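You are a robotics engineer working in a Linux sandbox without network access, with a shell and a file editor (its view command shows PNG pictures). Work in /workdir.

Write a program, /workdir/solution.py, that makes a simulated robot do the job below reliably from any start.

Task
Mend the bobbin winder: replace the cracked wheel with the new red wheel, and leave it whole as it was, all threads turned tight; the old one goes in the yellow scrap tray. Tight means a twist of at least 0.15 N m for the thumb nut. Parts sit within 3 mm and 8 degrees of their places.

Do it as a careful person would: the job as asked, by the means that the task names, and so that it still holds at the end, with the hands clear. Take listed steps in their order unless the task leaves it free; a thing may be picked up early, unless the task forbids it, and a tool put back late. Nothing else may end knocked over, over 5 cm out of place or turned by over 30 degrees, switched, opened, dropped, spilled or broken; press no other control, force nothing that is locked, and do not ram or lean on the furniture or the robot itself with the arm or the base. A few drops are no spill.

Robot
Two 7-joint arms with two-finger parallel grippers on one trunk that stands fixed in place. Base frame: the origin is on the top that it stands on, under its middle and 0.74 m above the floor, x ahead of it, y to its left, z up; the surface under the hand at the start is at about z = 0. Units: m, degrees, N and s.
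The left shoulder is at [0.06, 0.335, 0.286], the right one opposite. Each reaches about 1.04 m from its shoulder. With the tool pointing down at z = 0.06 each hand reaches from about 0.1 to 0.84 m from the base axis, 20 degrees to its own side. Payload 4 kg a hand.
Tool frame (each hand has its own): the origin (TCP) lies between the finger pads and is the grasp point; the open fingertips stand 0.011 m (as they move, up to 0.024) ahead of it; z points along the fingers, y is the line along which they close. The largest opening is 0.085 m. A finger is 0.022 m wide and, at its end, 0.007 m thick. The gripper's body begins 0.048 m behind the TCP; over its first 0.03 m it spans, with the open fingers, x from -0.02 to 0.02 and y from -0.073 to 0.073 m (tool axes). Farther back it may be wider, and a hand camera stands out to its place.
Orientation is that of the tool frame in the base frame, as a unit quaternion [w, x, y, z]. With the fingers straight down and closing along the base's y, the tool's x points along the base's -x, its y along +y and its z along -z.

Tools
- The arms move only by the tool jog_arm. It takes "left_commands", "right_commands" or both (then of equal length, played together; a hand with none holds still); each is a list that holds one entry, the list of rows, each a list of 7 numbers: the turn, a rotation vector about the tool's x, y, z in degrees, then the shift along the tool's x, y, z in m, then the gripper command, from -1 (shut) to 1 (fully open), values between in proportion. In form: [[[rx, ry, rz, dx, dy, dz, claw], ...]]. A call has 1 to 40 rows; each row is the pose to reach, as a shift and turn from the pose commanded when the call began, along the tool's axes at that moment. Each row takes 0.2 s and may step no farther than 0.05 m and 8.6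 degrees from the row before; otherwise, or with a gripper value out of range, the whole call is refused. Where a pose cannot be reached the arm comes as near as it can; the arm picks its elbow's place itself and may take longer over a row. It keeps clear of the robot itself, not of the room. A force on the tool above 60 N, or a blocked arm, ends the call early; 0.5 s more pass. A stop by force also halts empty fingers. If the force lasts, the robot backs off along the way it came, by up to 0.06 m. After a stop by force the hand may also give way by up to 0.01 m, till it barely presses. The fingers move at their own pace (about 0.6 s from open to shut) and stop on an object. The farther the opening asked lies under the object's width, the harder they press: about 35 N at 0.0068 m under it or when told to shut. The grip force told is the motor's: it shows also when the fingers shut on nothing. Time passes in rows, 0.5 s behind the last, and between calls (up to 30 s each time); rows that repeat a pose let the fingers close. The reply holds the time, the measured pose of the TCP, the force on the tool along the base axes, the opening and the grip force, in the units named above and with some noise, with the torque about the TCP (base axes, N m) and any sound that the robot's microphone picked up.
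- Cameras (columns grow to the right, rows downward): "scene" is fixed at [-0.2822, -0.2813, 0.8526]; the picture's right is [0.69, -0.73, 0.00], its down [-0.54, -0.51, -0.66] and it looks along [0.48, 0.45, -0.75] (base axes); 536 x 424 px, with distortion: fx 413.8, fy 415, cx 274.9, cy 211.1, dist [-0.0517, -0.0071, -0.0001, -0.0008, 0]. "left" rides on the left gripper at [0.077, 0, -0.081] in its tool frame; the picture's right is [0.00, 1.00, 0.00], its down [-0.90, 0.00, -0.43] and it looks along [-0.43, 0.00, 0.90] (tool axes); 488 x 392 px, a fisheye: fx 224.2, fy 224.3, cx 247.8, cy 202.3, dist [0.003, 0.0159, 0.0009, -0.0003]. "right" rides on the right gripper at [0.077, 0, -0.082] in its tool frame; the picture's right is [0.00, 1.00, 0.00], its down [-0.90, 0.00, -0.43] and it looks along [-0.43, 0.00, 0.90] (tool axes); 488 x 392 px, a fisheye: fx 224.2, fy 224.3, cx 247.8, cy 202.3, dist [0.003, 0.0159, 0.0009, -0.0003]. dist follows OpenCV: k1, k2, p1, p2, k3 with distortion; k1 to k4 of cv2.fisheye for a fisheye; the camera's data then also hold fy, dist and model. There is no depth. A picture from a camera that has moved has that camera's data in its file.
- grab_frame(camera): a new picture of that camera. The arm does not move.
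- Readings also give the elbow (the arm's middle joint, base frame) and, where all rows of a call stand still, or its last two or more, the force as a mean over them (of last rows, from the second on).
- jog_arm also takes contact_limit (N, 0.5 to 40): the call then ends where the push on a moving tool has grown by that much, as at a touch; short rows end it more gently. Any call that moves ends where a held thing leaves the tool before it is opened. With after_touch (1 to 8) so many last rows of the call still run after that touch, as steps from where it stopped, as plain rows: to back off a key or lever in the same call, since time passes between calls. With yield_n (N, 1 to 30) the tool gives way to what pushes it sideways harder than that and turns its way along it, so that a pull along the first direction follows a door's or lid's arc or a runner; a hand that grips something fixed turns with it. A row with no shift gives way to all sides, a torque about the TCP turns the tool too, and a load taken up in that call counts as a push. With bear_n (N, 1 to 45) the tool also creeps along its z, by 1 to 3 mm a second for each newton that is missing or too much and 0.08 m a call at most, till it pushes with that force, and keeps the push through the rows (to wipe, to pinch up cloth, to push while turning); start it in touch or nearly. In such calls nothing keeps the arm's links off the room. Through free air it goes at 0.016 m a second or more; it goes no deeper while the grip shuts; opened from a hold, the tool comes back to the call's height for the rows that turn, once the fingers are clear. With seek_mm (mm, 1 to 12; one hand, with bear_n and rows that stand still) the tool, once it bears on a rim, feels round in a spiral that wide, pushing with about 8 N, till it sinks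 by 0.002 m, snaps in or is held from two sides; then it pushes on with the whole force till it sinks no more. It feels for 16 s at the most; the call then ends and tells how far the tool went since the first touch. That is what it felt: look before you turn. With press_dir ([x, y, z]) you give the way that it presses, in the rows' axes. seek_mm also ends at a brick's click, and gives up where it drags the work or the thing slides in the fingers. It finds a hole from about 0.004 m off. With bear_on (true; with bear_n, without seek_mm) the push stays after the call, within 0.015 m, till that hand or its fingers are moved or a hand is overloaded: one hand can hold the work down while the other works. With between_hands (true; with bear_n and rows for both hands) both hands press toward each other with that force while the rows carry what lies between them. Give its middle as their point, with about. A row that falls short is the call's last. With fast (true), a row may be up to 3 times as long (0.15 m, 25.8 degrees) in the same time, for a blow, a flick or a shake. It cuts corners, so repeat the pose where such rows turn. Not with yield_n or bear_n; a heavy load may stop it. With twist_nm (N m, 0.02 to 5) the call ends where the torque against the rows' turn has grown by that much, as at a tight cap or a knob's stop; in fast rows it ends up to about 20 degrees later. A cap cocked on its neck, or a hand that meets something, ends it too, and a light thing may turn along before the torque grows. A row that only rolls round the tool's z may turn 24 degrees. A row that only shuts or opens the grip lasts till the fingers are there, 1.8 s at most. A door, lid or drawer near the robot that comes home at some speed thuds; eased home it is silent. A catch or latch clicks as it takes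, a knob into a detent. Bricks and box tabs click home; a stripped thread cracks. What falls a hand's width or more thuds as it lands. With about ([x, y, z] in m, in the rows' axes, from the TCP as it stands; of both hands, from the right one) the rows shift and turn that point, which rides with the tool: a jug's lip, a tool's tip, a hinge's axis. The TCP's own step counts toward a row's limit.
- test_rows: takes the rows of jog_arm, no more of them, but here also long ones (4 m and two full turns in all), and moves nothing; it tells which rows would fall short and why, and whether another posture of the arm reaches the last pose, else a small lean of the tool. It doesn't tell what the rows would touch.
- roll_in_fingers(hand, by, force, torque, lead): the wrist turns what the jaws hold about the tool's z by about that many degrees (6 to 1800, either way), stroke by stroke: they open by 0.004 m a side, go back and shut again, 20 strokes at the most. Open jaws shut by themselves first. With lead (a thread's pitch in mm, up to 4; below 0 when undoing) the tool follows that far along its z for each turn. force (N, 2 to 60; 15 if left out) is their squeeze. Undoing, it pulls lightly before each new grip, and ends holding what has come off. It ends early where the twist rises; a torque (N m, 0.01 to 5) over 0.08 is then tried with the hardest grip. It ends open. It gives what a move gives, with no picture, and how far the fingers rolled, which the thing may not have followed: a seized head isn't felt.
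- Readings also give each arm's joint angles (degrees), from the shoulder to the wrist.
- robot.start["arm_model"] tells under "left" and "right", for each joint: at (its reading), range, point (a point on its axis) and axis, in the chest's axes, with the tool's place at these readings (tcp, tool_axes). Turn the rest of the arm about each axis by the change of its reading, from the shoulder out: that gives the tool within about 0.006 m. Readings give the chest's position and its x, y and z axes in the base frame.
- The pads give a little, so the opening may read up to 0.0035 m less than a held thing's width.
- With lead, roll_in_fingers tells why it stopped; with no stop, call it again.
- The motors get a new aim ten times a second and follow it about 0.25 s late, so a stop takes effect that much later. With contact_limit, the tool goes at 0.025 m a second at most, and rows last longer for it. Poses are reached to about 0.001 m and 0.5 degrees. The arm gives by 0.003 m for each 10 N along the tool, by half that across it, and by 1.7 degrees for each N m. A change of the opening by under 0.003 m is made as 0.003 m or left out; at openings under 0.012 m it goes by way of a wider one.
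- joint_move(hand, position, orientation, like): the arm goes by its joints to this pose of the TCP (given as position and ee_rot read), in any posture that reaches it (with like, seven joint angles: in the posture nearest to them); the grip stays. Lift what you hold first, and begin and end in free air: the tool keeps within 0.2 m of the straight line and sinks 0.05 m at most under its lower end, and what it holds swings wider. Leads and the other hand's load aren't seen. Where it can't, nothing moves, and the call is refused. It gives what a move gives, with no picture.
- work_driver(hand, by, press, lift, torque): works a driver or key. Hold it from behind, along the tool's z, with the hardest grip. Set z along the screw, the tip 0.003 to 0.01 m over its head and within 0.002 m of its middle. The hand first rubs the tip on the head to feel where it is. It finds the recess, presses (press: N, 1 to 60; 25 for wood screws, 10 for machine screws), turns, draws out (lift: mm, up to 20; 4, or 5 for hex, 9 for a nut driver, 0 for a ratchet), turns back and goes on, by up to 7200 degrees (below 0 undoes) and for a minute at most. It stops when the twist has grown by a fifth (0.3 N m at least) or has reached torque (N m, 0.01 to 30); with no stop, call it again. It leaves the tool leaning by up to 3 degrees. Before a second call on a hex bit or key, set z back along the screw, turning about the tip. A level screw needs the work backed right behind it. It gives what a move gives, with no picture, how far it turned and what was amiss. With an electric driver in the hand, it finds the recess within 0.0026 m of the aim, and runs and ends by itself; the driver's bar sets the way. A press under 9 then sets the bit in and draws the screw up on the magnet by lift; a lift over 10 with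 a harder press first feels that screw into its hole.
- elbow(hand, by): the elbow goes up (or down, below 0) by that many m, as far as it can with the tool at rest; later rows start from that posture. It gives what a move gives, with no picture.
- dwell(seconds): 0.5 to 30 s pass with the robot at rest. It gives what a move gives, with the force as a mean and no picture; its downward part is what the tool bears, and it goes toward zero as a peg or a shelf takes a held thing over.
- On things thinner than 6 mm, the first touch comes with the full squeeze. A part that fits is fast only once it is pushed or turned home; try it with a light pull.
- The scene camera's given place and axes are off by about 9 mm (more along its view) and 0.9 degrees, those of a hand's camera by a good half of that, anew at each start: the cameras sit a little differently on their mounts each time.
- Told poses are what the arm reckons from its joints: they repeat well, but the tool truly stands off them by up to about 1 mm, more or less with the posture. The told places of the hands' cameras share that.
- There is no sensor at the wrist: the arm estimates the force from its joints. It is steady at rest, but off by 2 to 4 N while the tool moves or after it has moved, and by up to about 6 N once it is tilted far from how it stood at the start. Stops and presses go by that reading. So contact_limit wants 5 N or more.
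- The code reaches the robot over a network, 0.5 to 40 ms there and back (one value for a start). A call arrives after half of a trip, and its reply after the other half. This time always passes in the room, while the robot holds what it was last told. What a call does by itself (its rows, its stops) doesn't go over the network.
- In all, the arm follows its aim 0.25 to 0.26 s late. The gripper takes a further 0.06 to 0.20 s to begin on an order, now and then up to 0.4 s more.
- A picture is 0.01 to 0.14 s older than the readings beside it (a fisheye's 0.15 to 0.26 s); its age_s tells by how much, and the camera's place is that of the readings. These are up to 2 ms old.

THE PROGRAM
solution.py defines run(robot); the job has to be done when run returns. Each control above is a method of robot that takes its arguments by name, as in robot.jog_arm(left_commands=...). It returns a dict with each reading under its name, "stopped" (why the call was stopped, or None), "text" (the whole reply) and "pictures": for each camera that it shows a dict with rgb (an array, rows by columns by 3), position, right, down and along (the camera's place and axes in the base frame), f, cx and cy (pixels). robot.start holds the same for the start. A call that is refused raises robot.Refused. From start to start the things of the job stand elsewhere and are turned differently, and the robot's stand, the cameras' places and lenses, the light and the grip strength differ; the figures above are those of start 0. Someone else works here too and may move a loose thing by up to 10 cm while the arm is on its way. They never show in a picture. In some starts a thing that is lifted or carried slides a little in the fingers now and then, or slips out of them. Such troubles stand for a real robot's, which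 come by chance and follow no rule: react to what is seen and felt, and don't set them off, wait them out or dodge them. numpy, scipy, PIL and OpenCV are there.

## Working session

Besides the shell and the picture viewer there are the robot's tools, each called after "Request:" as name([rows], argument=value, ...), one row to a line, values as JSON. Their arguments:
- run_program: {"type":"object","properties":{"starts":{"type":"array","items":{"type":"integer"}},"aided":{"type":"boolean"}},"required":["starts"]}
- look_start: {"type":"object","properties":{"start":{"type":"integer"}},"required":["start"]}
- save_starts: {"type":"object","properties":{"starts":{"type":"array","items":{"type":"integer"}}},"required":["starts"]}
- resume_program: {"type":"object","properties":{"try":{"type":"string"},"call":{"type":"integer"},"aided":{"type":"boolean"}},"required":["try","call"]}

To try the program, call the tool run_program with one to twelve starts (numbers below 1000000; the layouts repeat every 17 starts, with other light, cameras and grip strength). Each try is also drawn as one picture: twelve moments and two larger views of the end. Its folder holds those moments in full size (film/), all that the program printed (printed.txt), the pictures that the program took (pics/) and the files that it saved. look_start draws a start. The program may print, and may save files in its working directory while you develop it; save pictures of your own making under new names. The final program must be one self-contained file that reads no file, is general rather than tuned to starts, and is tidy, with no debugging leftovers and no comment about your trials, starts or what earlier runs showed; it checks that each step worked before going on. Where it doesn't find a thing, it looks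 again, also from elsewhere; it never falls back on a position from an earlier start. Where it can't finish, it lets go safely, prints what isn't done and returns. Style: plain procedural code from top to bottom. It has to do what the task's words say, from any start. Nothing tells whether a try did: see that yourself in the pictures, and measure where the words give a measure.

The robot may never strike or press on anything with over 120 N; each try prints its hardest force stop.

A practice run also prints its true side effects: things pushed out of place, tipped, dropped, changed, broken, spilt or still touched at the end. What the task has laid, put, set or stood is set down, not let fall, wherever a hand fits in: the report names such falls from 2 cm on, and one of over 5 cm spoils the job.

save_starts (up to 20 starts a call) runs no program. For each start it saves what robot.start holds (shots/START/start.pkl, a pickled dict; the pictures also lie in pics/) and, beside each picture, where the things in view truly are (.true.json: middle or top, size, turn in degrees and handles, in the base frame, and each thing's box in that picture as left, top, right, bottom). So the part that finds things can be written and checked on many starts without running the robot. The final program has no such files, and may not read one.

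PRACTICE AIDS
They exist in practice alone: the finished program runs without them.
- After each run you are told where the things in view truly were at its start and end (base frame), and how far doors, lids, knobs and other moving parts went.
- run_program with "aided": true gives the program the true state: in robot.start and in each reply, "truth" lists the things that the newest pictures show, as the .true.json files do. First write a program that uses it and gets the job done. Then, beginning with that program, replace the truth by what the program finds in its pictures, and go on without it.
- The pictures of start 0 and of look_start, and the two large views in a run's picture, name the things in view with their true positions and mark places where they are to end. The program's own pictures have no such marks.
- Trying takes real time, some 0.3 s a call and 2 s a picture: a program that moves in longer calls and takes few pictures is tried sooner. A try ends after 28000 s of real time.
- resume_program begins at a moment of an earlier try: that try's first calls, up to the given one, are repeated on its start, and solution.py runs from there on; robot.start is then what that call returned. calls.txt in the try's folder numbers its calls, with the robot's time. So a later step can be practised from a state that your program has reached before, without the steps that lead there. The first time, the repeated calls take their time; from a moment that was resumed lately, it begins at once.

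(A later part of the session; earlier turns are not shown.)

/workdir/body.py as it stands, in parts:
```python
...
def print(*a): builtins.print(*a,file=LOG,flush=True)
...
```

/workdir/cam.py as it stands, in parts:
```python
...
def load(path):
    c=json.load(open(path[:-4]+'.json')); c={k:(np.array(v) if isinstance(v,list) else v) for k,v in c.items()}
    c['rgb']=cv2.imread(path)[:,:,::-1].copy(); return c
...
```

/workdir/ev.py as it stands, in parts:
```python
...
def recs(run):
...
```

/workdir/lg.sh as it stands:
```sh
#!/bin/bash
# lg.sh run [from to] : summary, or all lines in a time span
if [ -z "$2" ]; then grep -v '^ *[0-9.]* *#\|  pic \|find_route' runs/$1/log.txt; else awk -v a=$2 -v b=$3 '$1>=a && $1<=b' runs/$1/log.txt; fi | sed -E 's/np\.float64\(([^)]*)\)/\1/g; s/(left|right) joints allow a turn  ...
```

View /workdir/runs/012_start11/film.png

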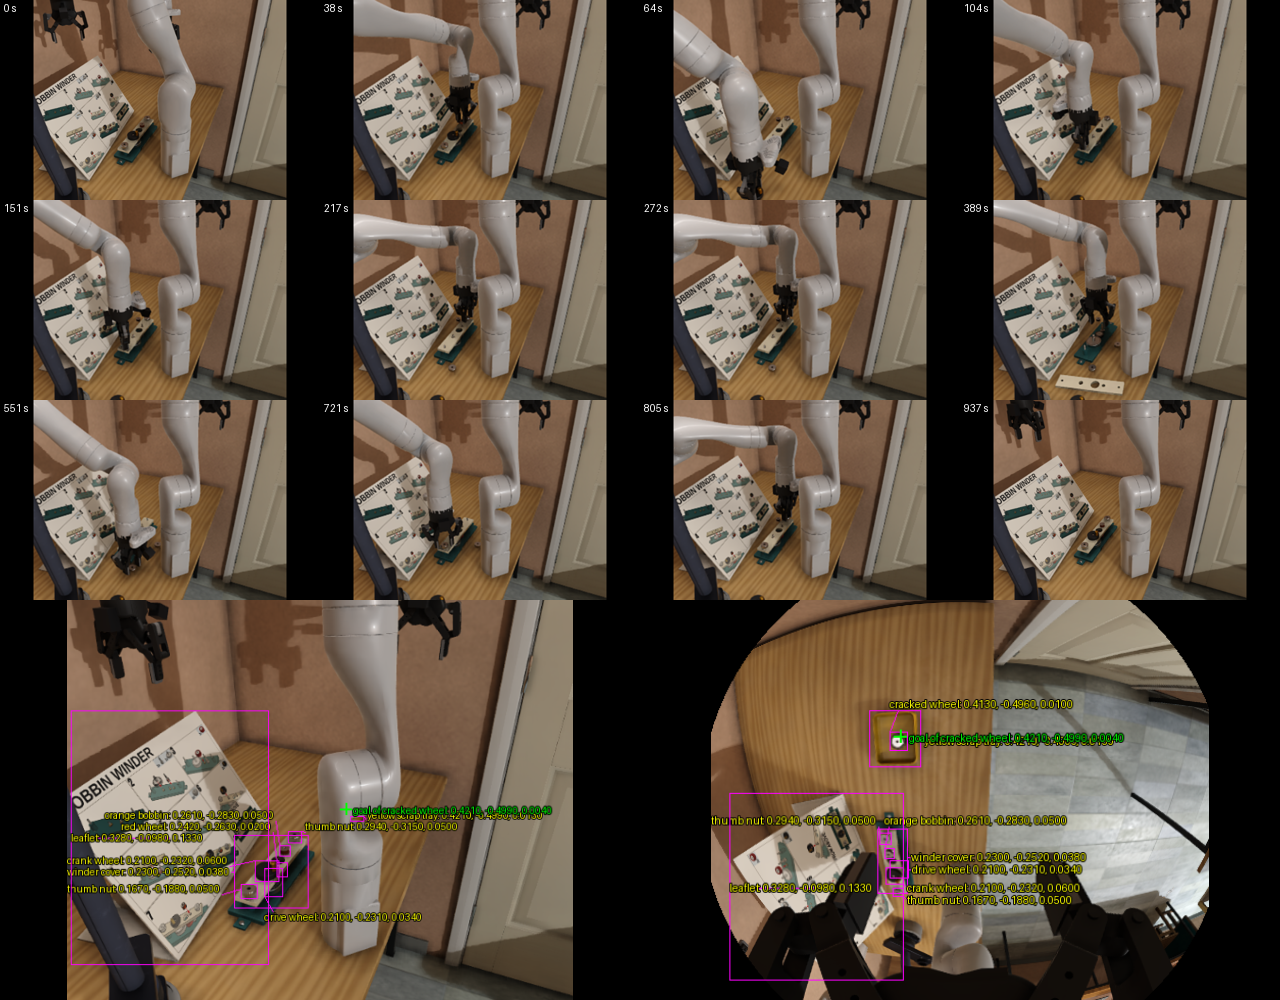

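```bash
cd /workdir; for s in 8 16 0; do echo "--- $s"; W=190 ./lg.sh 012_start$s | grep -v 'approach\|=====\|stroke_middle\| hold '; done
```

```text
--- 8
  13.3 survey {'winder': [0.2283, -0.2527, 0.0, -44.7], 'leaflet': [0.3815, -0.1515, 0.0, -38.3]} cpu 2.0
  25.2 fit_mount (array([-2.6,  2.8, -4.6]), array([ 0.06, -0.3 , -0.  ]), [0.2299, -0.2514, 0.0, -44.4], -44.37) 
  25.2 search_table ('tray', [0.4214, -0.4949, 0.0, -47.1], 0.55, 'TRUE [0.421, -0.499] z[0.0, 0.025] yaw -45.0 tilt 0 d=[0.4, 4.1]') 
  25.2 search_table ('red wheel', [0.1489, -0.0848, 0.0, 0.0], 0.19, 'TRUE [0.146, -0.084] z[0.0, 0.012] yaw -178.0 tilt 0 d=[2.9, -0.8]') 
  25.2 {'winder': [0.2299, -0.2514, 0.0, -44.4], 'leaflet': [0.3887, -0.1593, 0.0, -35.8], 'tray': [0.4214, -0.4949, 0.0, -47.1], 'red wheel': [0.1489, -0.0848, 0.0, 0.0]} reserved {'cracked
 176.3 lifts_off True {'first nut': 2254.2560829007157, 'second nut': 0} 
 296.1 lifts_off True {'second nut': 2253.0096270095514} 
 357.0 search_table ('cracked wheel', [0.3957, -0.2952, 0.0, 0.0], 0.26, 'TRUE [0.395, -0.298] z[0.0, 0.012] yaw -45.0 tilt 0 d=[0.7, 2.8]') 
 366.4 search_table ('tray', [0.4255, -0.5024, 0.0, -39.8], 0.13, 'TRUE [0.421, -0.499] z[0.0, 0.025] yaw -45.0 tilt 0 d=[4.5, -3.4]') 
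 372.8 search_table ('tray', [0.4167, -0.4934, 0.0, -46.3], 0.32, 'TRUE [0.421, -0.499] z[0.0, 0.025] yaw -45.0 tilt 0 d=[-4.3, 5.6]') 
 379.8 search_table ('red wheel', [0.1457, -0.084, 0.0, 0.0], 0.56, 'TRUE [0.146, -0.084] z[0.0, 0.012] yaw -178.0 tilt 0 d=[-0.3, 0.0]') 
 388.6 check_hold red wheel [ 0.3  0.  26. ] 90.1 -> [ 0.2 -0.4 26. ] 90.1 TRUE [0.242, -0.262] z[0.064, 0.076] yaw -133.0 tilt 1 d=[-0.7, 0.3]
 392.9 push_home short -0.5 side [0.6 0.4] 
 395.3 sight ('red wheel', [0.2413, -0.2628, 0.014, 45.7], 0.54, 'moved', array([-0. , -0.1]), 'TRUE [0.242, -0.263] z[0.014, 0.026] yaw -133.0 tilt 0 d=[-0.7, 0.2]') 
 399.1 search_table ('cover', [0.0197, -0.1782, 0.0, -119.3], 0.48, 'TRUE [0.02, -0.179] z[0.0, 0.009] yaw -120.0 tilt 0 d=[-0.3, 0.8]') 
 412.5 check_hold cover [-0.3  0.  24.8] 0 -> [-0.8  0.3 24.8] -0.0 TRUE [0.231, -0.251] z[0.084, 0.093] yaw -45.0 tilt 0 d=[-0.8, 0.4]
 417.7 push_home short -0.1 side [-0.2 -0.4] 
 420.1 sight ('cover', [0.2301, -0.2518, 0.034, -44.7], 0.45, 'moved', array([ 0.3, -0.3]), 'TRUE [0.231, -0.252] z[0.034, 0.043] yaw -45.0 tilt 0 d=[-0.9, 0.2]') 
 422.3 search_table ('first nut', [0.0937, -0.176, 0.0, 0.0], 0.45, 'TRUE [0.095, -0.177] z[0.0, 0.015] yaw -47.0 tilt 0 d=[-1.3, 1.0]') 
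 434.5 check_hold first nut [-0.3  0.  26.3] 32.9 -> [ 0.8 -1.3 26.3] 32.9 TRUE [0.166, -0.188] z[0.098, 0.113] yaw 42.0 tilt 0 d=[-0.9, 0.8]
 444.6 lifts_off False {} 
 562.9 twist_reaches True {'first nut': -78.70042242845972} TRUE [0.167, -0.188] z[0.043, 0.057] yaw 14.0 tilt 0 d=[-1.5, -0.5] 
 571.2 twist_reaches False {'first nut': -78.70042242845972} TRUE [0.167, -0.188] z[0.043, 0.057] yaw 14.0 tilt 0 d=[-1.5, -0.5] 
 584.6 twist_reaches True {'first nut': -78.70042242845972} TRUE [0.167, -0.188] z[0.043, 0.057] yaw 14.0 tilt 0 d=[-1.5, -0.5] 
 591.3 search_table ('second nut', [0.1985, -0.3425, 0.0, 0.0], 0.2, 'TRUE [0.199, -0.342] z[0.0, 0.015] yaw 50.0 tilt 0 d=[-0.5, -0.5]') 
 602.5 check_hold second nut [-0.5  0.  26.3] 129.6 -> [-2.2 -0.  26.3] 129.6 TRUE [0.293, -0.315] z[0.099, 0.114] yaw -175.0 tilt 2 d=[-0.8, 0.1]
 612.9 lifts_off False {'first nut': 0} 
 736.0 twist_reaches True {'first nut': 0, 'second nut': -48.72567445294237} TRUE [0.294, -0.315] z[0.043, 0.057] yaw 159.0 tilt 0 d=[0.2, 0.6] 
 753.0 twist_reaches False {'first nut': 0, 'second nut': -48.72567445294237} TRUE [0.294, -0.315] z[0.043, 0.057] yaw 158.0 tilt 0 d=[0.2, 0.6] 
 766.6 twist_reaches True {'first nut': 0, 'second nut': -48.72567445294237} TRUE [0.294, -0.315] z[0.043, 0.057] yaw 158.0 tilt 0 d=[0.2, 0.6] 
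 771.1 search_table ('crank', [0.2749, -0.1602, 0.0, -8.0], 0.37, 'TRUE [0.276, -0.161] z[0.0, 0.032] yaw -14.0 tilt 0 d=[-1.1, 0.8]') 
 779.2 check_hold crank [ 0.1 -0.  25.7] 96.4 -> [-0.1  0.9 25.7] 94.3 TRUE [0.209, -0.231] z[0.093, 0.126] yaw -51.0 tilt 0 d=[-0.1, 0.9]
 783.3 push_home short -0.2 side [0.5 0.5] 
 785.7 sight ('crank', [0.2097, -0.2312, 0.044, -43.4], 0.53, 'moved', array([ 0.6, -0.1]), 'TRUE [0.21, -0.231] z[0.044, 0.076] yaw -48.0 tilt 0 d=[-0.3, -0.2]') 
 788.6 search_table ('bobbin', [0.3346, -0.2214, 0.0, 0.0], 0.24, 'TRUE [0.335, -0.222] z[0.0, 0.012] yaw -75.0 tilt 0 d=[-0.4, 0.6]') 
 796.8 check_hold bobbin [-0.6  0.  27.3] 89.4 -> [-1.6  0.1 27.3] 89.4 TRUE [0.261, -0.282] z[0.094, 0.106] yaw -30.0 tilt 1 d=[-1.8, 0.9]
 801.3 push_home short -0.2 side [-0.5  0.1] 
 803.7 sight ('bobbin', [0.2598, -0.2815, 0.044, 45.0], 0.2, 'moved', array([-0.8,  0.1]), 'TRUE [0.261, -0.282] z[0.044, 0.055] yaw -30.0 tilt 0 d=[-1.2, 0.5]') 
 807.1 end real 1057
--- 16
  14.2 survey {'winder': [0.2266, -0.2521, 0.0, -45.0], 'leaflet': [0.2772, -0.2095, 0.0, -45.7]} cpu 1.9
  26.5 fit_mount (array([-1.5, -2.3, -1.7]), array([-0.58, -0.01, -0.01]), [0.2301, -0.2518, 0.0, -44.9], -44.95) 
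  26.5 search_table ('tray', [0.3105, -0.4053, 0.0, 9.1], 0.48, 'TRUE [0.311, -0.409] z[0.0, 0.025] yaw -171.0 tilt 0 d=[-0.5, 3.7]') 
  26.5 search_table ('red wheel', [0.0685, -0.1909, 0.0, 0.0], 0.19, 'TRUE [0.065, -0.193] z[0.0, 0.012] yaw 80.0 tilt 0 d=[3.5, 2.1]') 
  26.5 {'winder': [0.2301, -0.2518, 0.0, -44.9], 'leaflet': [0.2779, -0.2105, 0.0, -45.5], 'tray': [0.3105, -0.4053, 0.0, 9.1], 'red wheel': [0.0685, -0.1909, 0.0, 0.0]} reserved {'cover': [
  60.1   test: left hand would fall short: row 3 (row 3: the arm would meet the robot's body; short by 0.039 m and 0.0 degrees; no clear posture reaches the last pose from here; it does
  60.1   test: left hand would fall short: row 3 (row 3: the arm would meet the robot's body; short by 0.039 m and 0.0 degrees; no clear posture reaches the last pose from here; it does
 179.3 lifts_off True {'first nut': 2255.304897547976, 'second nut': 0} 
 298.0 lifts_off True {'second nut': 2256.1799965356513} 
 349.3 search_table ('tray', [0.3133, -0.4064, 0.0, 8.4], 0.18, 'TRUE [0.311, -0.409] z[0.0, 0.025] yaw -171.0 tilt 0 d=[2.3, 2.6]') 
 356.3 search_table ('tray', [0.308, -0.4081, 0.0, 14.2], 0.28, 'TRUE [0.311, -0.409] z[0.0, 0.025] yaw -171.0 tilt 0 d=[-3.0, 0.9]') 
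 361.6 search_table ('red wheel', [0.0656, -0.1928, 0.0, 0.0], 0.56, 'TRUE [0.065, -0.193] z[0.0, 0.012] yaw 80.0 tilt 0 d=[0.6, 0.2]') 
 373.0 check_hold red wheel [-0.1  0.  26.4] 135.1 -> [ 0.6 -0.2 26.4] 135.1 TRUE [0.242, -0.263] z[0.064, 0.076] yaw 170.0 tilt 0 d=[0.5, -0.3]
 385.5 push_home short 1.0 side [ 1.3 -0.8] 
 388.0 sight ('red wheel', [0.2427, -0.2626, 0.014, 90.1], 0.59, 'moved', array([1.3, 0.4]), 'TRUE [0.242, -0.263] z[0.014, 0.026] yaw 169.0 tilt 0 d=[0.7, 0.4]') 
 394.2 search_table ('cover', [0.0048, -0.1622, 0.0, -120.4], 0.49, 'TRUE [0.005, -0.162] z[0.0, 0.009] yaw -120.0 tilt 0 d=[-0.2, -0.2]') 
 404.7 check_hold cover [ 0.4 -0.  24.6] 0 -> [ 1.  -0.  24.6] 0.2 TRUE [0.23, -0.252] z[0.084, 0.093] yaw -45.0 tilt 0 d=[0.6, -0.4]
 410.0 push_home short 0.1 side [-0.4 -0.6] 
 412.4 sight ('cover', [0.2294, -0.2519, 0.034, -45.2], 0.45, 'moved', array([-0.7, -0.2]), 'TRUE [0.23, -0.252] z[0.034, 0.043] yaw -45.0 tilt 0 d=[-0.6, 0.1]') 
 415.3 search_table ('first nut', [0.1699, -0.2966, 0.0, 0.0], 0.42, 'TRUE [0.17, -0.297] z[0.0, 0.015] yaw -18.0 tilt 0 d=[-0.1, 0.4]') 
 428.8 check_hold first nut [ 0.1 -0.  27.6] -11.8 -> [ 0.4  0.3 27.6] -11.8 TRUE [0.166, -0.189] z[0.099, 0.114] yaw 27.0 tilt 0 d=[0.7, 0.7]
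 438.9 lifts_off False {} 
 537.6 twist_reaches False {'first nut': 267.1871710781711} TRUE [0.167, -0.188] z[0.044, 0.058] yaw -122.0 tilt 0 d=[-0.6, -0.2] 
 550.3 twist_reaches False {'first nut': 241.96502650438305} TRUE [0.167, -0.188] z[0.043, 0.058] yaw 153.0 tilt 0 d=[-0.6, -0.2] 
 574.9 twist_reaches True {'first nut': 45.405829818421694} TRUE [0.167, -0.188] z[0.043, 0.057] yaw 0.0 tilt 0 d=[-0.6, -0.2] 
 588.0 twist_reaches True {'first nut': 45.405829818421694} TRUE [0.167, -0.188] z[0.043, 0.057] yaw 0.0 tilt 0 d=[-0.6, -0.2] 
 600.6 twist_reaches True {'first nut': 45.405829818421694} TRUE [0.167, -0.188] z[0.043, 0.057] yaw 0.0 tilt 0 d=[-0.6, -0.2] 
 606.9 search_table ('second nut', [0.1245, -0.1016, 0.0, 0.0], 0.26, 'TRUE [0.125, -0.102] z[0.0, 0.015] yaw -84.0 tilt 0 d=[-0.5, 0.4]') 
 620.0 check_hold second nut [-0.4 -0.  26.9] 129.3 -> [-0.2 -0.2 26.9] 129.3 TRUE [0.294, -0.315] z[0.099, 0.113] yaw 50.0 tilt 0 d=[0.2, 0.4]
 630.9 lifts_off False {'first nut': 0} 
 742.1 twist_reaches True {'first nut': 0, 'second nut': -34.49184882802112} TRUE [0.294, -0.315] z[0.043, 0.057] yaw 20.0 tilt 0 d=[-0.2, -0.3] 
 750.8 twist_reaches False {'first nut': 0, 'second nut': -34.49184882802112} TRUE [0.294, -0.315] z[0.043, 0.057] yaw 20.0 tilt 0 d=[-0.2, -0.3] 
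 763.9 twist_reaches True {'first nut': 0, 'second nut': -34.49184882802112} TRUE [0.294, -0.315] z[0.043, 0.057] yaw 19.0 tilt 0 d=[-0.2, -0.3] 
 769.1 search_table ('crank', [0.0957, -0.147, 0.0, -5.2], 0.4, 'TRUE [0.096, -0.147] z[0.0, 0.032] yaw 0.0 tilt 0 d=[-0.3, 0.0]') 
 778.0 check_hold crank [-0.  -0.  25.6] 84.6 -> [-0.2 -0.9 25.6] 90.2 TRUE [0.209, -0.232] z[0.094, 0.126] yaw -40.0 tilt 0 d=[0.8, 0.2]
 782.1 push_home short -0.3 side [ 0.5 -0.7] 
 784.5 sight ('crank', [0.2092, -0.2315, 0.044, -42.2], 0.49, 'moved', array([-0.4, -0.2]), 'TRUE [0.209, -0.231] z[0.044, 0.076] yaw -45.0 tilt 0 d=[0.2, -0.5]') 
 788.7 search_table ('bobbin', [0.1839, -0.357, 0.0, 0.0], 0.3, 'TRUE [0.185, -0.357] z[0.0, 0.012] yaw -45.0 tilt 0 d=[-1.1, 0.0]') 
 796.5 check_hold bobbin [-0.7 -0.  27.3] 45.1 -> [ 0.6 -0.3 27.3] 45.1 TRUE [0.261, -0.283] z[0.094, 0.106] yaw -45.0 tilt 1 d=[0.1, -0.1]
 801.0 push_home short -0.2 side [0.  0.3] 
 803.4 sight ('bobbin', [0.2603, -0.2814, 0.044, 0.2], 0.24, 'moved', array([-0.3,  0.7]), 'TRUE [0.26, -0.282] z[0.044, 0.055] yaw -45.0 tilt 0 d=[0.3, 0.6]') 
 807.9 end real 1080
--- 0
  13.7 survey {'winder': [0.1891, 0.1573, 0.0, -89.1], 'leaflet': [0.4022, 0.1039, 0.0, -86.9]} cpu 1.8
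  25.8 fit_mount (array([-0.9, -0.6, -3.2]), array([-1.  , -0.12,  0.83]), [0.185, 0.1594, 0.0, -90.1], -90.12) 
  25.8 search_table ('tray', [0.1453, -0.1468, 0.0, 89.7], 0.53, 'TRUE [0.145, -0.15] z[0.0, 0.025] yaw -90.0 tilt 0 d=[0.3, 3.2]') 
  25.8 search_table ('red wheel', [0.1007, 0.1856, 0.0, 0.0], 0.3, 'TRUE [0.1, 0.186] z[0.0, 0.012] yaw -117.0 tilt 0 d=[0.7, -0.4]') 
  25.8 {'winder': [0.185, 0.1594, 0.0, -90.1], 'leaflet': [0.4029, 0.0979, 0.0, -88.1], 'tray': [0.1453, -0.1468, 0.0, 89.7], 'red wheel': [0.1007, 0.1856, 0.0, 0.0]} reserved {'cover': [0.3
 181.9 lifts_off True {'first nut': 2255.035385571467, 'second nut': 0} 
 300.8 lifts_off True {'second nut': 2256.2429540557428} 
 344.4 search_table ('tray', [0.1472, -0.1462, 0.0, 89.5], 0.15, 'TRUE [0.145, -0.15] z[0.0, 0.025] yaw -90.0 tilt 0 d=[2.2, 3.8]') 
 350.9 search_table ('tray', [0.1472, -0.1466, 0.0, -91.0], 0.37, 'TRUE [0.145, -0.15] z[0.0, 0.025] yaw -90.0 tilt 0 d=[2.2, 3.4]') 
 354.4 search_table ('red wheel', [0.1001, 0.1864, 0.0, 0.0], 0.54, 'TRUE [0.1, 0.186] z[0.0, 0.012] yaw -117.0 tilt 0 d=[0.1, 0.4]') 
 362.7 check_hold red wheel [-0.2 -0.  26.5] -44.9 -> [ 1.1 -0.6 26.5] -44.9 TRUE [0.184, 0.144] z[0.064, 0.077] yaw -72.0 tilt 0 d=[0.4, 1.0]
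 367.0 push_home short 0.2 side [-0.   0.3] 
 369.4 sight ('red wheel', [0.1849, 0.1433, 0.014, 45.0], 0.56, 'moved', array([-0.1, -0.1]), 'TRUE [0.185, 0.143] z[0.014, 0.026] yaw -71.0 tilt 0 d=[-0.1, 0.3]') 
 371.5 search_table ('cover', [0.2903, 0.1452, 0.0, -90.1], 0.48, 'TRUE [0.29, 0.145] z[0.0, 0.009] yaw -90.0 tilt 0 d=[0.3, 0.2]') 
 379.7 check_hold cover [-0.3 -0.  25.4] 180 -> [ 0.  -0.5 25.4] 179.7 TRUE [0.184, 0.159] z[0.083, 0.093] yaw -90.0 tilt 0 d=[0.5, 0.4]
 385.1 push_home short -0.2 side [0.5 0.4] 
 387.8 sight ('cover', [0.1854, 0.1603, 0.034, -90.4], 0.43, 'moved', array([0.4, 0.9]), 'TRUE [0.186, 0.159] z[0.034, 0.043] yaw -90.0 tilt 0 d=[-0.6, 1.3]') 
 390.3 search_table ('first nut', [0.2009, 0.3381, 0.0, 0.0], 0.35, 'TRUE [0.2, 0.338] z[0.0, 0.015] yaw 18.0 tilt 0 d=[0.9, 0.1]') 
 399.2 check_hold first nut [ 0.3  0.  26.3] -123.3 -> [ 1.  -0.6 26.3] -123.3 TRUE [0.184, 0.249] z[0.099, 0.113] yaw -12.0 tilt 0 d=[-0.0, 1.3]
 409.6 lifts_off False {} 
 535.1 twist_reaches True {'first nut': -41.36553109182606} TRUE [0.185, 0.249] z[0.043, 0.057] yaw -39.0 tilt 0 d=[0.1, 0.4] 
 543.4 twist_reaches False {'first nut': -41.36553109182606} TRUE [0.185, 0.249] z[0.043, 0.057] yaw -39.0 tilt 0 d=[0.1, 0.4] 
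 556.8 twist_reaches True {'first nut': -41.36553109182606} TRUE [0.185, 0.249] z[0.043, 0.057] yaw -39.0 tilt 0 d=[0.1, 0.4] 
 561.3 search_table ('second nut', [0.2152, -0.0048, 0.0, 0.0], 0.17, 'TRUE [0.214, -0.006] z[0.0, 0.015] yaw -33.0 tilt 0 d=[1.2, 1.2]') 
 571.7 check_hold second nut [-0.2  0.  27. ] -73.7 -> [-0.2 -0.1 27. ] -73.7 TRUE [0.185, 0.069] z[0.099, 0.114] yaw 41.0 tilt 1 d=[-0.1, 0.2]
 582.2 lifts_off False {'first nut': 0} 
 686.8 twist_reaches False {'first nut': 0, 'second nut': 84.36538268100401} TRUE [0.185, 0.069] z[0.043, 0.058] yaw 67.0 tilt 0 d=[-0.2, 0.4] 
 705.1 twist_reaches True {'first nut': 0, 'second nut': 22.789880333347583} TRUE [0.185, 0.069] z[0.043, 0.057] yaw 12.0 tilt 0 d=[-0.2, 0.4] 
 721.4 twist_reaches True {'first nut': 0, 'second nut': 22.789880333347583} TRUE [0.185, 0.069] z[0.043, 0.057] yaw 11.0 tilt 0 d=[-0.2, 0.4] 
 734.4 twist_reaches True {'first nut': 0, 'second nut': 22.789880333347583} TRUE [0.185, 0.069] z[0.043, 0.057] yaw 11.0 tilt 0 d=[-0.2, 0.4] 
 739.1 search_table ('crank', [0.2597, 0.31, 0.0, -41.3], 0.38, 'TRUE [0.26, 0.31] z[0.0, 0.032] yaw -45.0 tilt 0 d=[-0.3, 0.0]') 
 748.9 check_hold crank [-0.   0.  25.2] -85.9 -> [-0.1 -0.2 25.2] -92.7 TRUE [0.185, 0.188] z[0.094, 0.127] yaw -95.0 tilt 0 d=[-0.6, 0.3]
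 753.1 push_home short -0.4 side [-0.6  0.5] 
 755.6 sight ('crank', [0.1846, 0.1888, 0.044, -85.7], 0.52, 'moved', array([-0.4,  0.4]), 'TRUE [0.185, 0.188] z[0.044, 0.076] yaw -88.0 tilt 0 d=[-0.4, 0.8]') 
 759.8 search_table ('bobbin', [0.0796, 0.1153, 0.0, 0.0], 0.41, 'TRUE [0.08, 0.115] z[0.0, 0.012] yaw -75.0 tilt 0 d=[-0.4, 0.3]') 
 767.6 check_hold bobbin [-0.2 -0.  26.5] -89.8 -> [-0.2 -0.2 26.5] -89.8 TRUE [0.185, 0.116] z[0.094, 0.106] yaw -75.0 tilt 0 d=[0.1, 0.2]
 772.1 push_home short -0.4 side [0.2 0. ] 
 774.8 sight ('bobbin', [0.1845, 0.1166, 0.044, 0.0], 0.19, 'moved', array([-0.4,  0.2]), 'TRUE [0.185, 0.116] z[0.044, 0.055] yaw -75.0 tilt 0 d=[-0.5, 0.6]') 
 778.5 end real 1014
```

```bash
cd /workdir; for s in 8 16; do grep -a ' rol \|twist_nm.*STOP' runs/012_start$s/log.txt | sed -E 's/np\.float64\(([^)]*)\)/\1/g; s/el \[[^]]*\]//' | cut -c1-420; echo; done; python3 - <<'E'
import pickle
r=pickle.load(open('/workdir/runs/012_start8/recs.pkl','rb'))
for t in r[-1]['truth']: print(t)
E
```

```text
 457.3   #227 l jog 12 {'twist_nm': 0.2} [0.166, -0.1894, 0.0755, 53.2, -0.2] w 0.0252 27.6 F [-0.5, -1.5, -0.3]  STOP stopped in row 3 (left hand): the torque grew by the amount asked; the commanded pose is now the measured one left joints allow a turn about the tool's z of: [350.0, -50.0]
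 467.7   #231 l jog 12 {'twist_nm': 0.2} [0.1658, -0.1886, 0.0738, 16.7, 0.1] w 0.0252 28.0 F [1.4, -1.6, 0.0]  STOP stopped in row 6 (left hand): the torque grew by the amount asked; the commanded pose is now the measured one left joints allow a turn about the tool's z of: [320.0, -110.0]
 549.4   #255 l jog 12 {'twist_nm': 0.2} [0.1671, -0.1883, 0.0695, -34.6, -0.1] w 0.0255 28.2 F [-0.1, -2.0, -0.4]  STOP stopped in row 10 (left hand): the torque grew by the amount asked; the commanded pose is now the measured one left joints allow a turn about the tool's z of: [260.0, -160.0]
 562.9   #257 l rol 0 {'by': 60, 'force': 25, 'torque': 0.18, 'lead': 1.0} [0.165, -0.1888, 0.0694, 18.4, 0.1] w 0.0388 0.1 F [-0.4, -0.7, -1.3]  STOP the twist at the wrist rose to the torque asked for fingers rolled: 0.0 | strokes: 2
 571.2   #260 l rol 0 {'by': 60, 'force': 25, 'torque': 0.32, 'lead': 1.0} [0.1662, -0.1878, 0.0694, -41.3, -0.1] w 0.0388 0.1 F [0.1, -0.6, -0.5]   fingers rolled: 60.0 | strokes: 1
 584.6   #263 l rol 0 {'by': 60, 'force': 25, 'torque': 0.19, 'lead': 1.0} [0.165, -0.1888, 0.0701, 17.4, -0.0] w 0.0388 0.1 F [-0.1, -0.4, -0.8]  STOP the twist at the wrist rose to the torque asked for fingers rolled: 2.0 | strokes: 2
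 645.4   #293 l jog 12 {'twist_nm': 0.2} [0.2938, -0.3163, 0.0743, -84.2, 0.2] w 0.0259 27.8 F [0.2, -0.8, -1.4]  STOP stopped in row 9 (left hand): the torque grew by the amount asked; the commanded pose is now the measured one left joints allow a turn about the tool's z of: [170.0, -200.0]
 655.3   #297 l jog 12 {'twist_nm': 0.2} [0.2941, -0.3156, 0.0736, 4.6, -0.1] w 0.0259 27.5 F [0.1, -0.1, -0.5]  STOP stopped in row 2 (left hand): the torque grew by the amount asked; the commanded pose is now the measured one left joints allow a turn about the tool's z of: [250.0, -120.0]
 658.4   #299 l jog 12 {'twist_nm': 0.2} [0.2942, -0.3154, 0.0727, 3.6, -0.0] w 0.0259 28.0 F [0.2, -0.2, 0.4]  STOP stopped in row 3 (left hand): the torque grew by the amount asked; the commanded pose is now the measured one left joints allow a turn about the tool's z of: [250.0, -120.0]
 668.5   #303 l jog 12 {'twist_nm': 0.2} [0.2944, -0.3155, 0.0723, 2.1, -0.1] w 0.0259 27.5 F [0.2, 0.5, 0.1]  STOP stopped in row 3 (left hand): the torque grew by the amount asked; the commanded pose is now the measured one left joints allow a turn about the tool's z of: [240.0, -120.0]
 691.4   #311 l jog 12 {'twist_nm': 0.2} [0.2938, -0.3152, 0.0711, 4.6, 0.2] w 0.0259 27.6 F [0.2, -0.8, 0.1]  STOP stopped in row 1 (left hand): the torque grew by the amount asked; the commanded pose is now the measured one left joints allow a turn about the tool's z of: [250.0, -120.0]
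 694.3   #313 l jog 12 {'twist_nm': 0.2} [0.2941, -0.3156, 0.0716, -9.2, 0.0] w 0.0259 27.8 F [0.4, -0.6, 0.7]  STOP stopped in row 4 (left hand): the torque grew by the amount asked; the commanded pose is now the measured one left joints allow a turn about the tool's z of: [240.0, -130.0]
 721.5   #321 l jog 12 {'twist_nm': 0.2} [0.2953, -0.3147, 0.0697, 214.6, -0.2] w 0.0259 27.5 F [1.5, -1.2, -0.2]  STOP stopped in row 12 (left hand): the torque grew by the amount asked; the commanded pose is now the measured one left joints allow a turn about the tool's z of: [120.0, -250.0]
 736.0   #323 l rol 0 {'by': 60, 'force': 25, 'torque': 0.18, 'lead': 1.0} [0.294, -0.3154, 0.0694, -35.9, -0.2] w 0.0385 0.1 F [-0.3, -0.5, 0.1]  STOP the twist at the wrist rose to the torque asked for fingers rolled: 2.0 | strokes: 2
 753.0   #326 l rol 0 {'by': 60, 'force': 25, 'torque': 0.32, 'lead': 1.0} [0.2941, -0.3152, 0.0692, 264.2, 0.1] w 0.0385 0.0 F [0.3, -1.1, -0.8]   fingers rolled: 60.0 | strokes: 3
 766.6   #329 l rol 0 {'by': 60, 'force': 25, 'torque': 0.19, 'lead': 1.0} [0.2936, -0.3153, 0.0707, -37.6, 0.0] w 0.0385 0.1 F [-0.4, 0.1, 0.3]  STOP the twist at the wrist rose to the torque asked for fingers rolled: 2.0 | strokes: 2

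 458.8   #216 l jog 12 {'twist_nm': 0.2} [0.1668, -0.1881, 0.0742, 46.9, 0.3] w 0.026 31.9 F [0.5, -0.4, 2.1]  STOP stopped in row 4 (left hand): the torque grew by the amount asked; the commanded pose is now the measured one left joints allow a turn about the tool's z of: [340.0, -80.0]
 482.4   #224 l jog 12 {'twist_nm': 0.2} [0.1663, -0.1885, 0.0738, 49.0, -0.1] w 0.0253 31.6 F [-1.0, 1.2, 1.3]  STOP stopped in row 3 (left hand): the torque grew by the amount asked; the commanded pose is now the measured one left joints allow a turn about the tool's z of: [350.0, -80.0]
 529.4   #238 l jog 12 {'twist_nm': 0.2} [0.1666, -0.1881, 0.0709, -17.5, 0.2] w 0.0253 31.7 F [-1.1, 2.9, 1.7]  STOP stopped in row 8 (left hand): the torque grew by the amount asked; the commanded pose is now the measured one left joints allow a turn about the tool's z of: [280.0, -140.0]
 537.6   #240 l rol 0 {'by': 60, 'force': 25, 'torque': 0.18, 'lead': 1.0} [0.1666, -0.1878, 0.07, -40.9, -0.1] w 0.0384 0.0 F [1.5, 0.3, 0.5]   fingers rolled: 60.0 | strokes: 1
 542.7   #243 l jog 12 {'twist_nm': 0.2} [0.1665, -0.1881, 0.0701, 31.3, 0.3] w 0.026 32.2 F [-0.5, -0.8, 1.2]  STOP stopped in row 5 (left hand): the torque grew by the amount asked; the commanded pose is now the measured one left joints allow a turn about the tool's z of: [330.0, -90.0]
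 550.3   #245 l rol 0 {'by': 60, 'force': 25, 'torque': 0.18, 'lead': 1.0} [0.1668, -0.1879, 0.0697, -40.9, -0.0] w 0.0384 0.0 F [-1.3, 0.3, 0.7]   fingers rolled: 60.0 | strokes: 1
 561.9   #250 l jog 12 {'twist_nm': 0.2} [0.1664, -0.188, 0.0694, 10.1, -0.0] w 0.0256 31.8 F [1.1, 1.9, 1.3]  STOP stopped in row 7 (left hand): the torque grew by the amount asked; the commanded pose is now the measured one left joints allow a turn about the tool's z of: [310.0, -110.0]
 574.9   #252 l rol 0 {'by': 60, 'force': 25, 'torque': 0.18, 'lead': 1.0} [0.1663, -0.1881, 0.0696, 15.7, -0.1] w 0.0384 0.0 F [1.2, 0.4, 1.3]  STOP the twist at the wrist rose to the torque asked for fingers rolled: 2.0 | strokes: 2
 588.0   #255 l rol 0 {'by': 60, 'force': 25, 'torque': 0.32, 'lead': 1.0} [0.1667, -0.188, 0.0693, 10.8, 0.0] w 0.0384 0.0 F [0.8, 1.1, 0.0]  STOP the twist at the wrist rose to the torque asked for fingers rolled: 2.0 | strokes: 2
 600.6   #258 l rol 0 {'by': 60, 'force': 25, 'torque': 0.19, 'lead': 1.0} [0.166, -0.1882, 0.0693, 14.3, 0.0] w 0.0384 0.1 F [0.9, 0.7, 0.5]  STOP the twist at the wrist rose to the torque asked for fingers rolled: 2.0 | strokes: 2
 728.5   #306 l jog 12 {'twist_nm': 0.2} [0.2939, -0.3151, 0.0686, -86.9, 0.1] w 0.0253 31.5 F [0.5, 1.0, 0.3]  STOP stopped in row 10 (left hand): the torque grew by the amount asked; the commanded pose is now the measured one left joints allow a turn about the tool's z of: [170.0, -200.0]
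 742.1   #308 l rol 0 {'by': 60, 'force': 25, 'torque': 0.18, 'lead': 1.0} [0.294, -0.3154, 0.0699, -34.6, 0.0] w 0.0388 0.1 F [-0.2, 0.0, 1.0]  STOP the twist at the wrist rose to the torque asked for fingers rolled: 1.0 | strokes: 2
 750.8   #311 l rol 0 {'by': 60, 'force': 25, 'torque': 0.32, 'lead': 1.0} [0.2938, -0.3153, 0.0694, 267.6, 0.2] w 0.0384 0.1 F [0.0, 0.6, -0.4]   fingers rolled: 60.0 | strokes: 1
 763.9   #314 l rol 0 {'by': 60, 'force': 25, 'torque': 0.19, 'lead': 1.0} [0.2936, -0.3152, 0.0702, -34.1, -0.2] w 0.0388 0.1 F [0.2, 0.8, 0.0]  STOP the twist at the wrist rose to the torque asked for fingers rolled: 2.0 | strokes: 2

{'name': 'drive wheel', 'centre': [0.21, -0.231, 0.034], 'size': [0.056, 0.056, 0.04], 'yaw': -45.0, 'tilt': 0, 'foot_top_z': [0.014, 0.054]}
{'name': 'winding spindle', 'centre': [0.261, -0.282, 0.035], 'size': [0.018, 0.018, 0.043], 'yaw': -45.0, 'tilt': 0, 'foot_top_z': [0.014, 0.057]}
{'name': 'red wheel', 'centre': [0.242, -0.263, 0.02], 'size': [0.034, 0.034, 0.012], 'yaw': -133.0, 'tilt': 0, 'foot_top_z': [0.014, 0.026]}
{'name': 'winder cover', 'centre': [0.231, -0.252, 0.038], 'size': [0.208, 0.044, 0.009], 'yaw': -45.0, 'tilt': 0, 'foot_top_z': [0.034, 0.043]}
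{'name': 'crank wheel', 'centre': [0.21, -0.231, 0.06], 'size': [0.04, 0.047, 0.032], 'yaw': -48.0, 'tilt': 0, 'foot_top_z': [0.044, 0.076]}
{'name': 'orange bobbin', 'centre': [0.261, -0.282, 0.05], 'size': [0.02, 0.019, 0.012], 'yaw': -30.0, 'tilt': 0, 'foot_top_z': [0.044, 0.055]}
{'name': 'thumb nut', 'centre': [0.167, -0.188, 0.05], 'size': [0.026, 0.026, 0.014], 'yaw': 14.0, 'tilt': 0, 'foot_top_z': [0.043, 0.057]}
{'name': 'thumb nut', 'centre': [0.294, -0.315, 0.05], 'size': [0.026, 0.026, 0.014], 'yaw': 158.0, 'tilt': 0, 'foot_top_z': [0.043, 0.057]}
{'name': 'cracked wheel', 'centre': [0.422, -0.496, 0.01], 'size': [0.034, 0.034, 0.012], 'yaw': -31.0, 'tilt': 0, 'foot_top_z': [0.004, 0.016]}
{'name': 'leaflet', 'centre': [0.447, -0.081, 0.133], 'size': [0.42, 0.193, 0.265], 'yaw': -36.0, 'tilt': 0, 'foot_top_z': [0.0, 0.265]}
{'name': 'yellow scrap tray', 'centre': [0.421, -0.499, 0.013], 'size': [0.11, 0.09, 0.025], 'yaw': -45.0, 'tilt': 0, 'foot_top_z': [0.0, 0.025]}
```

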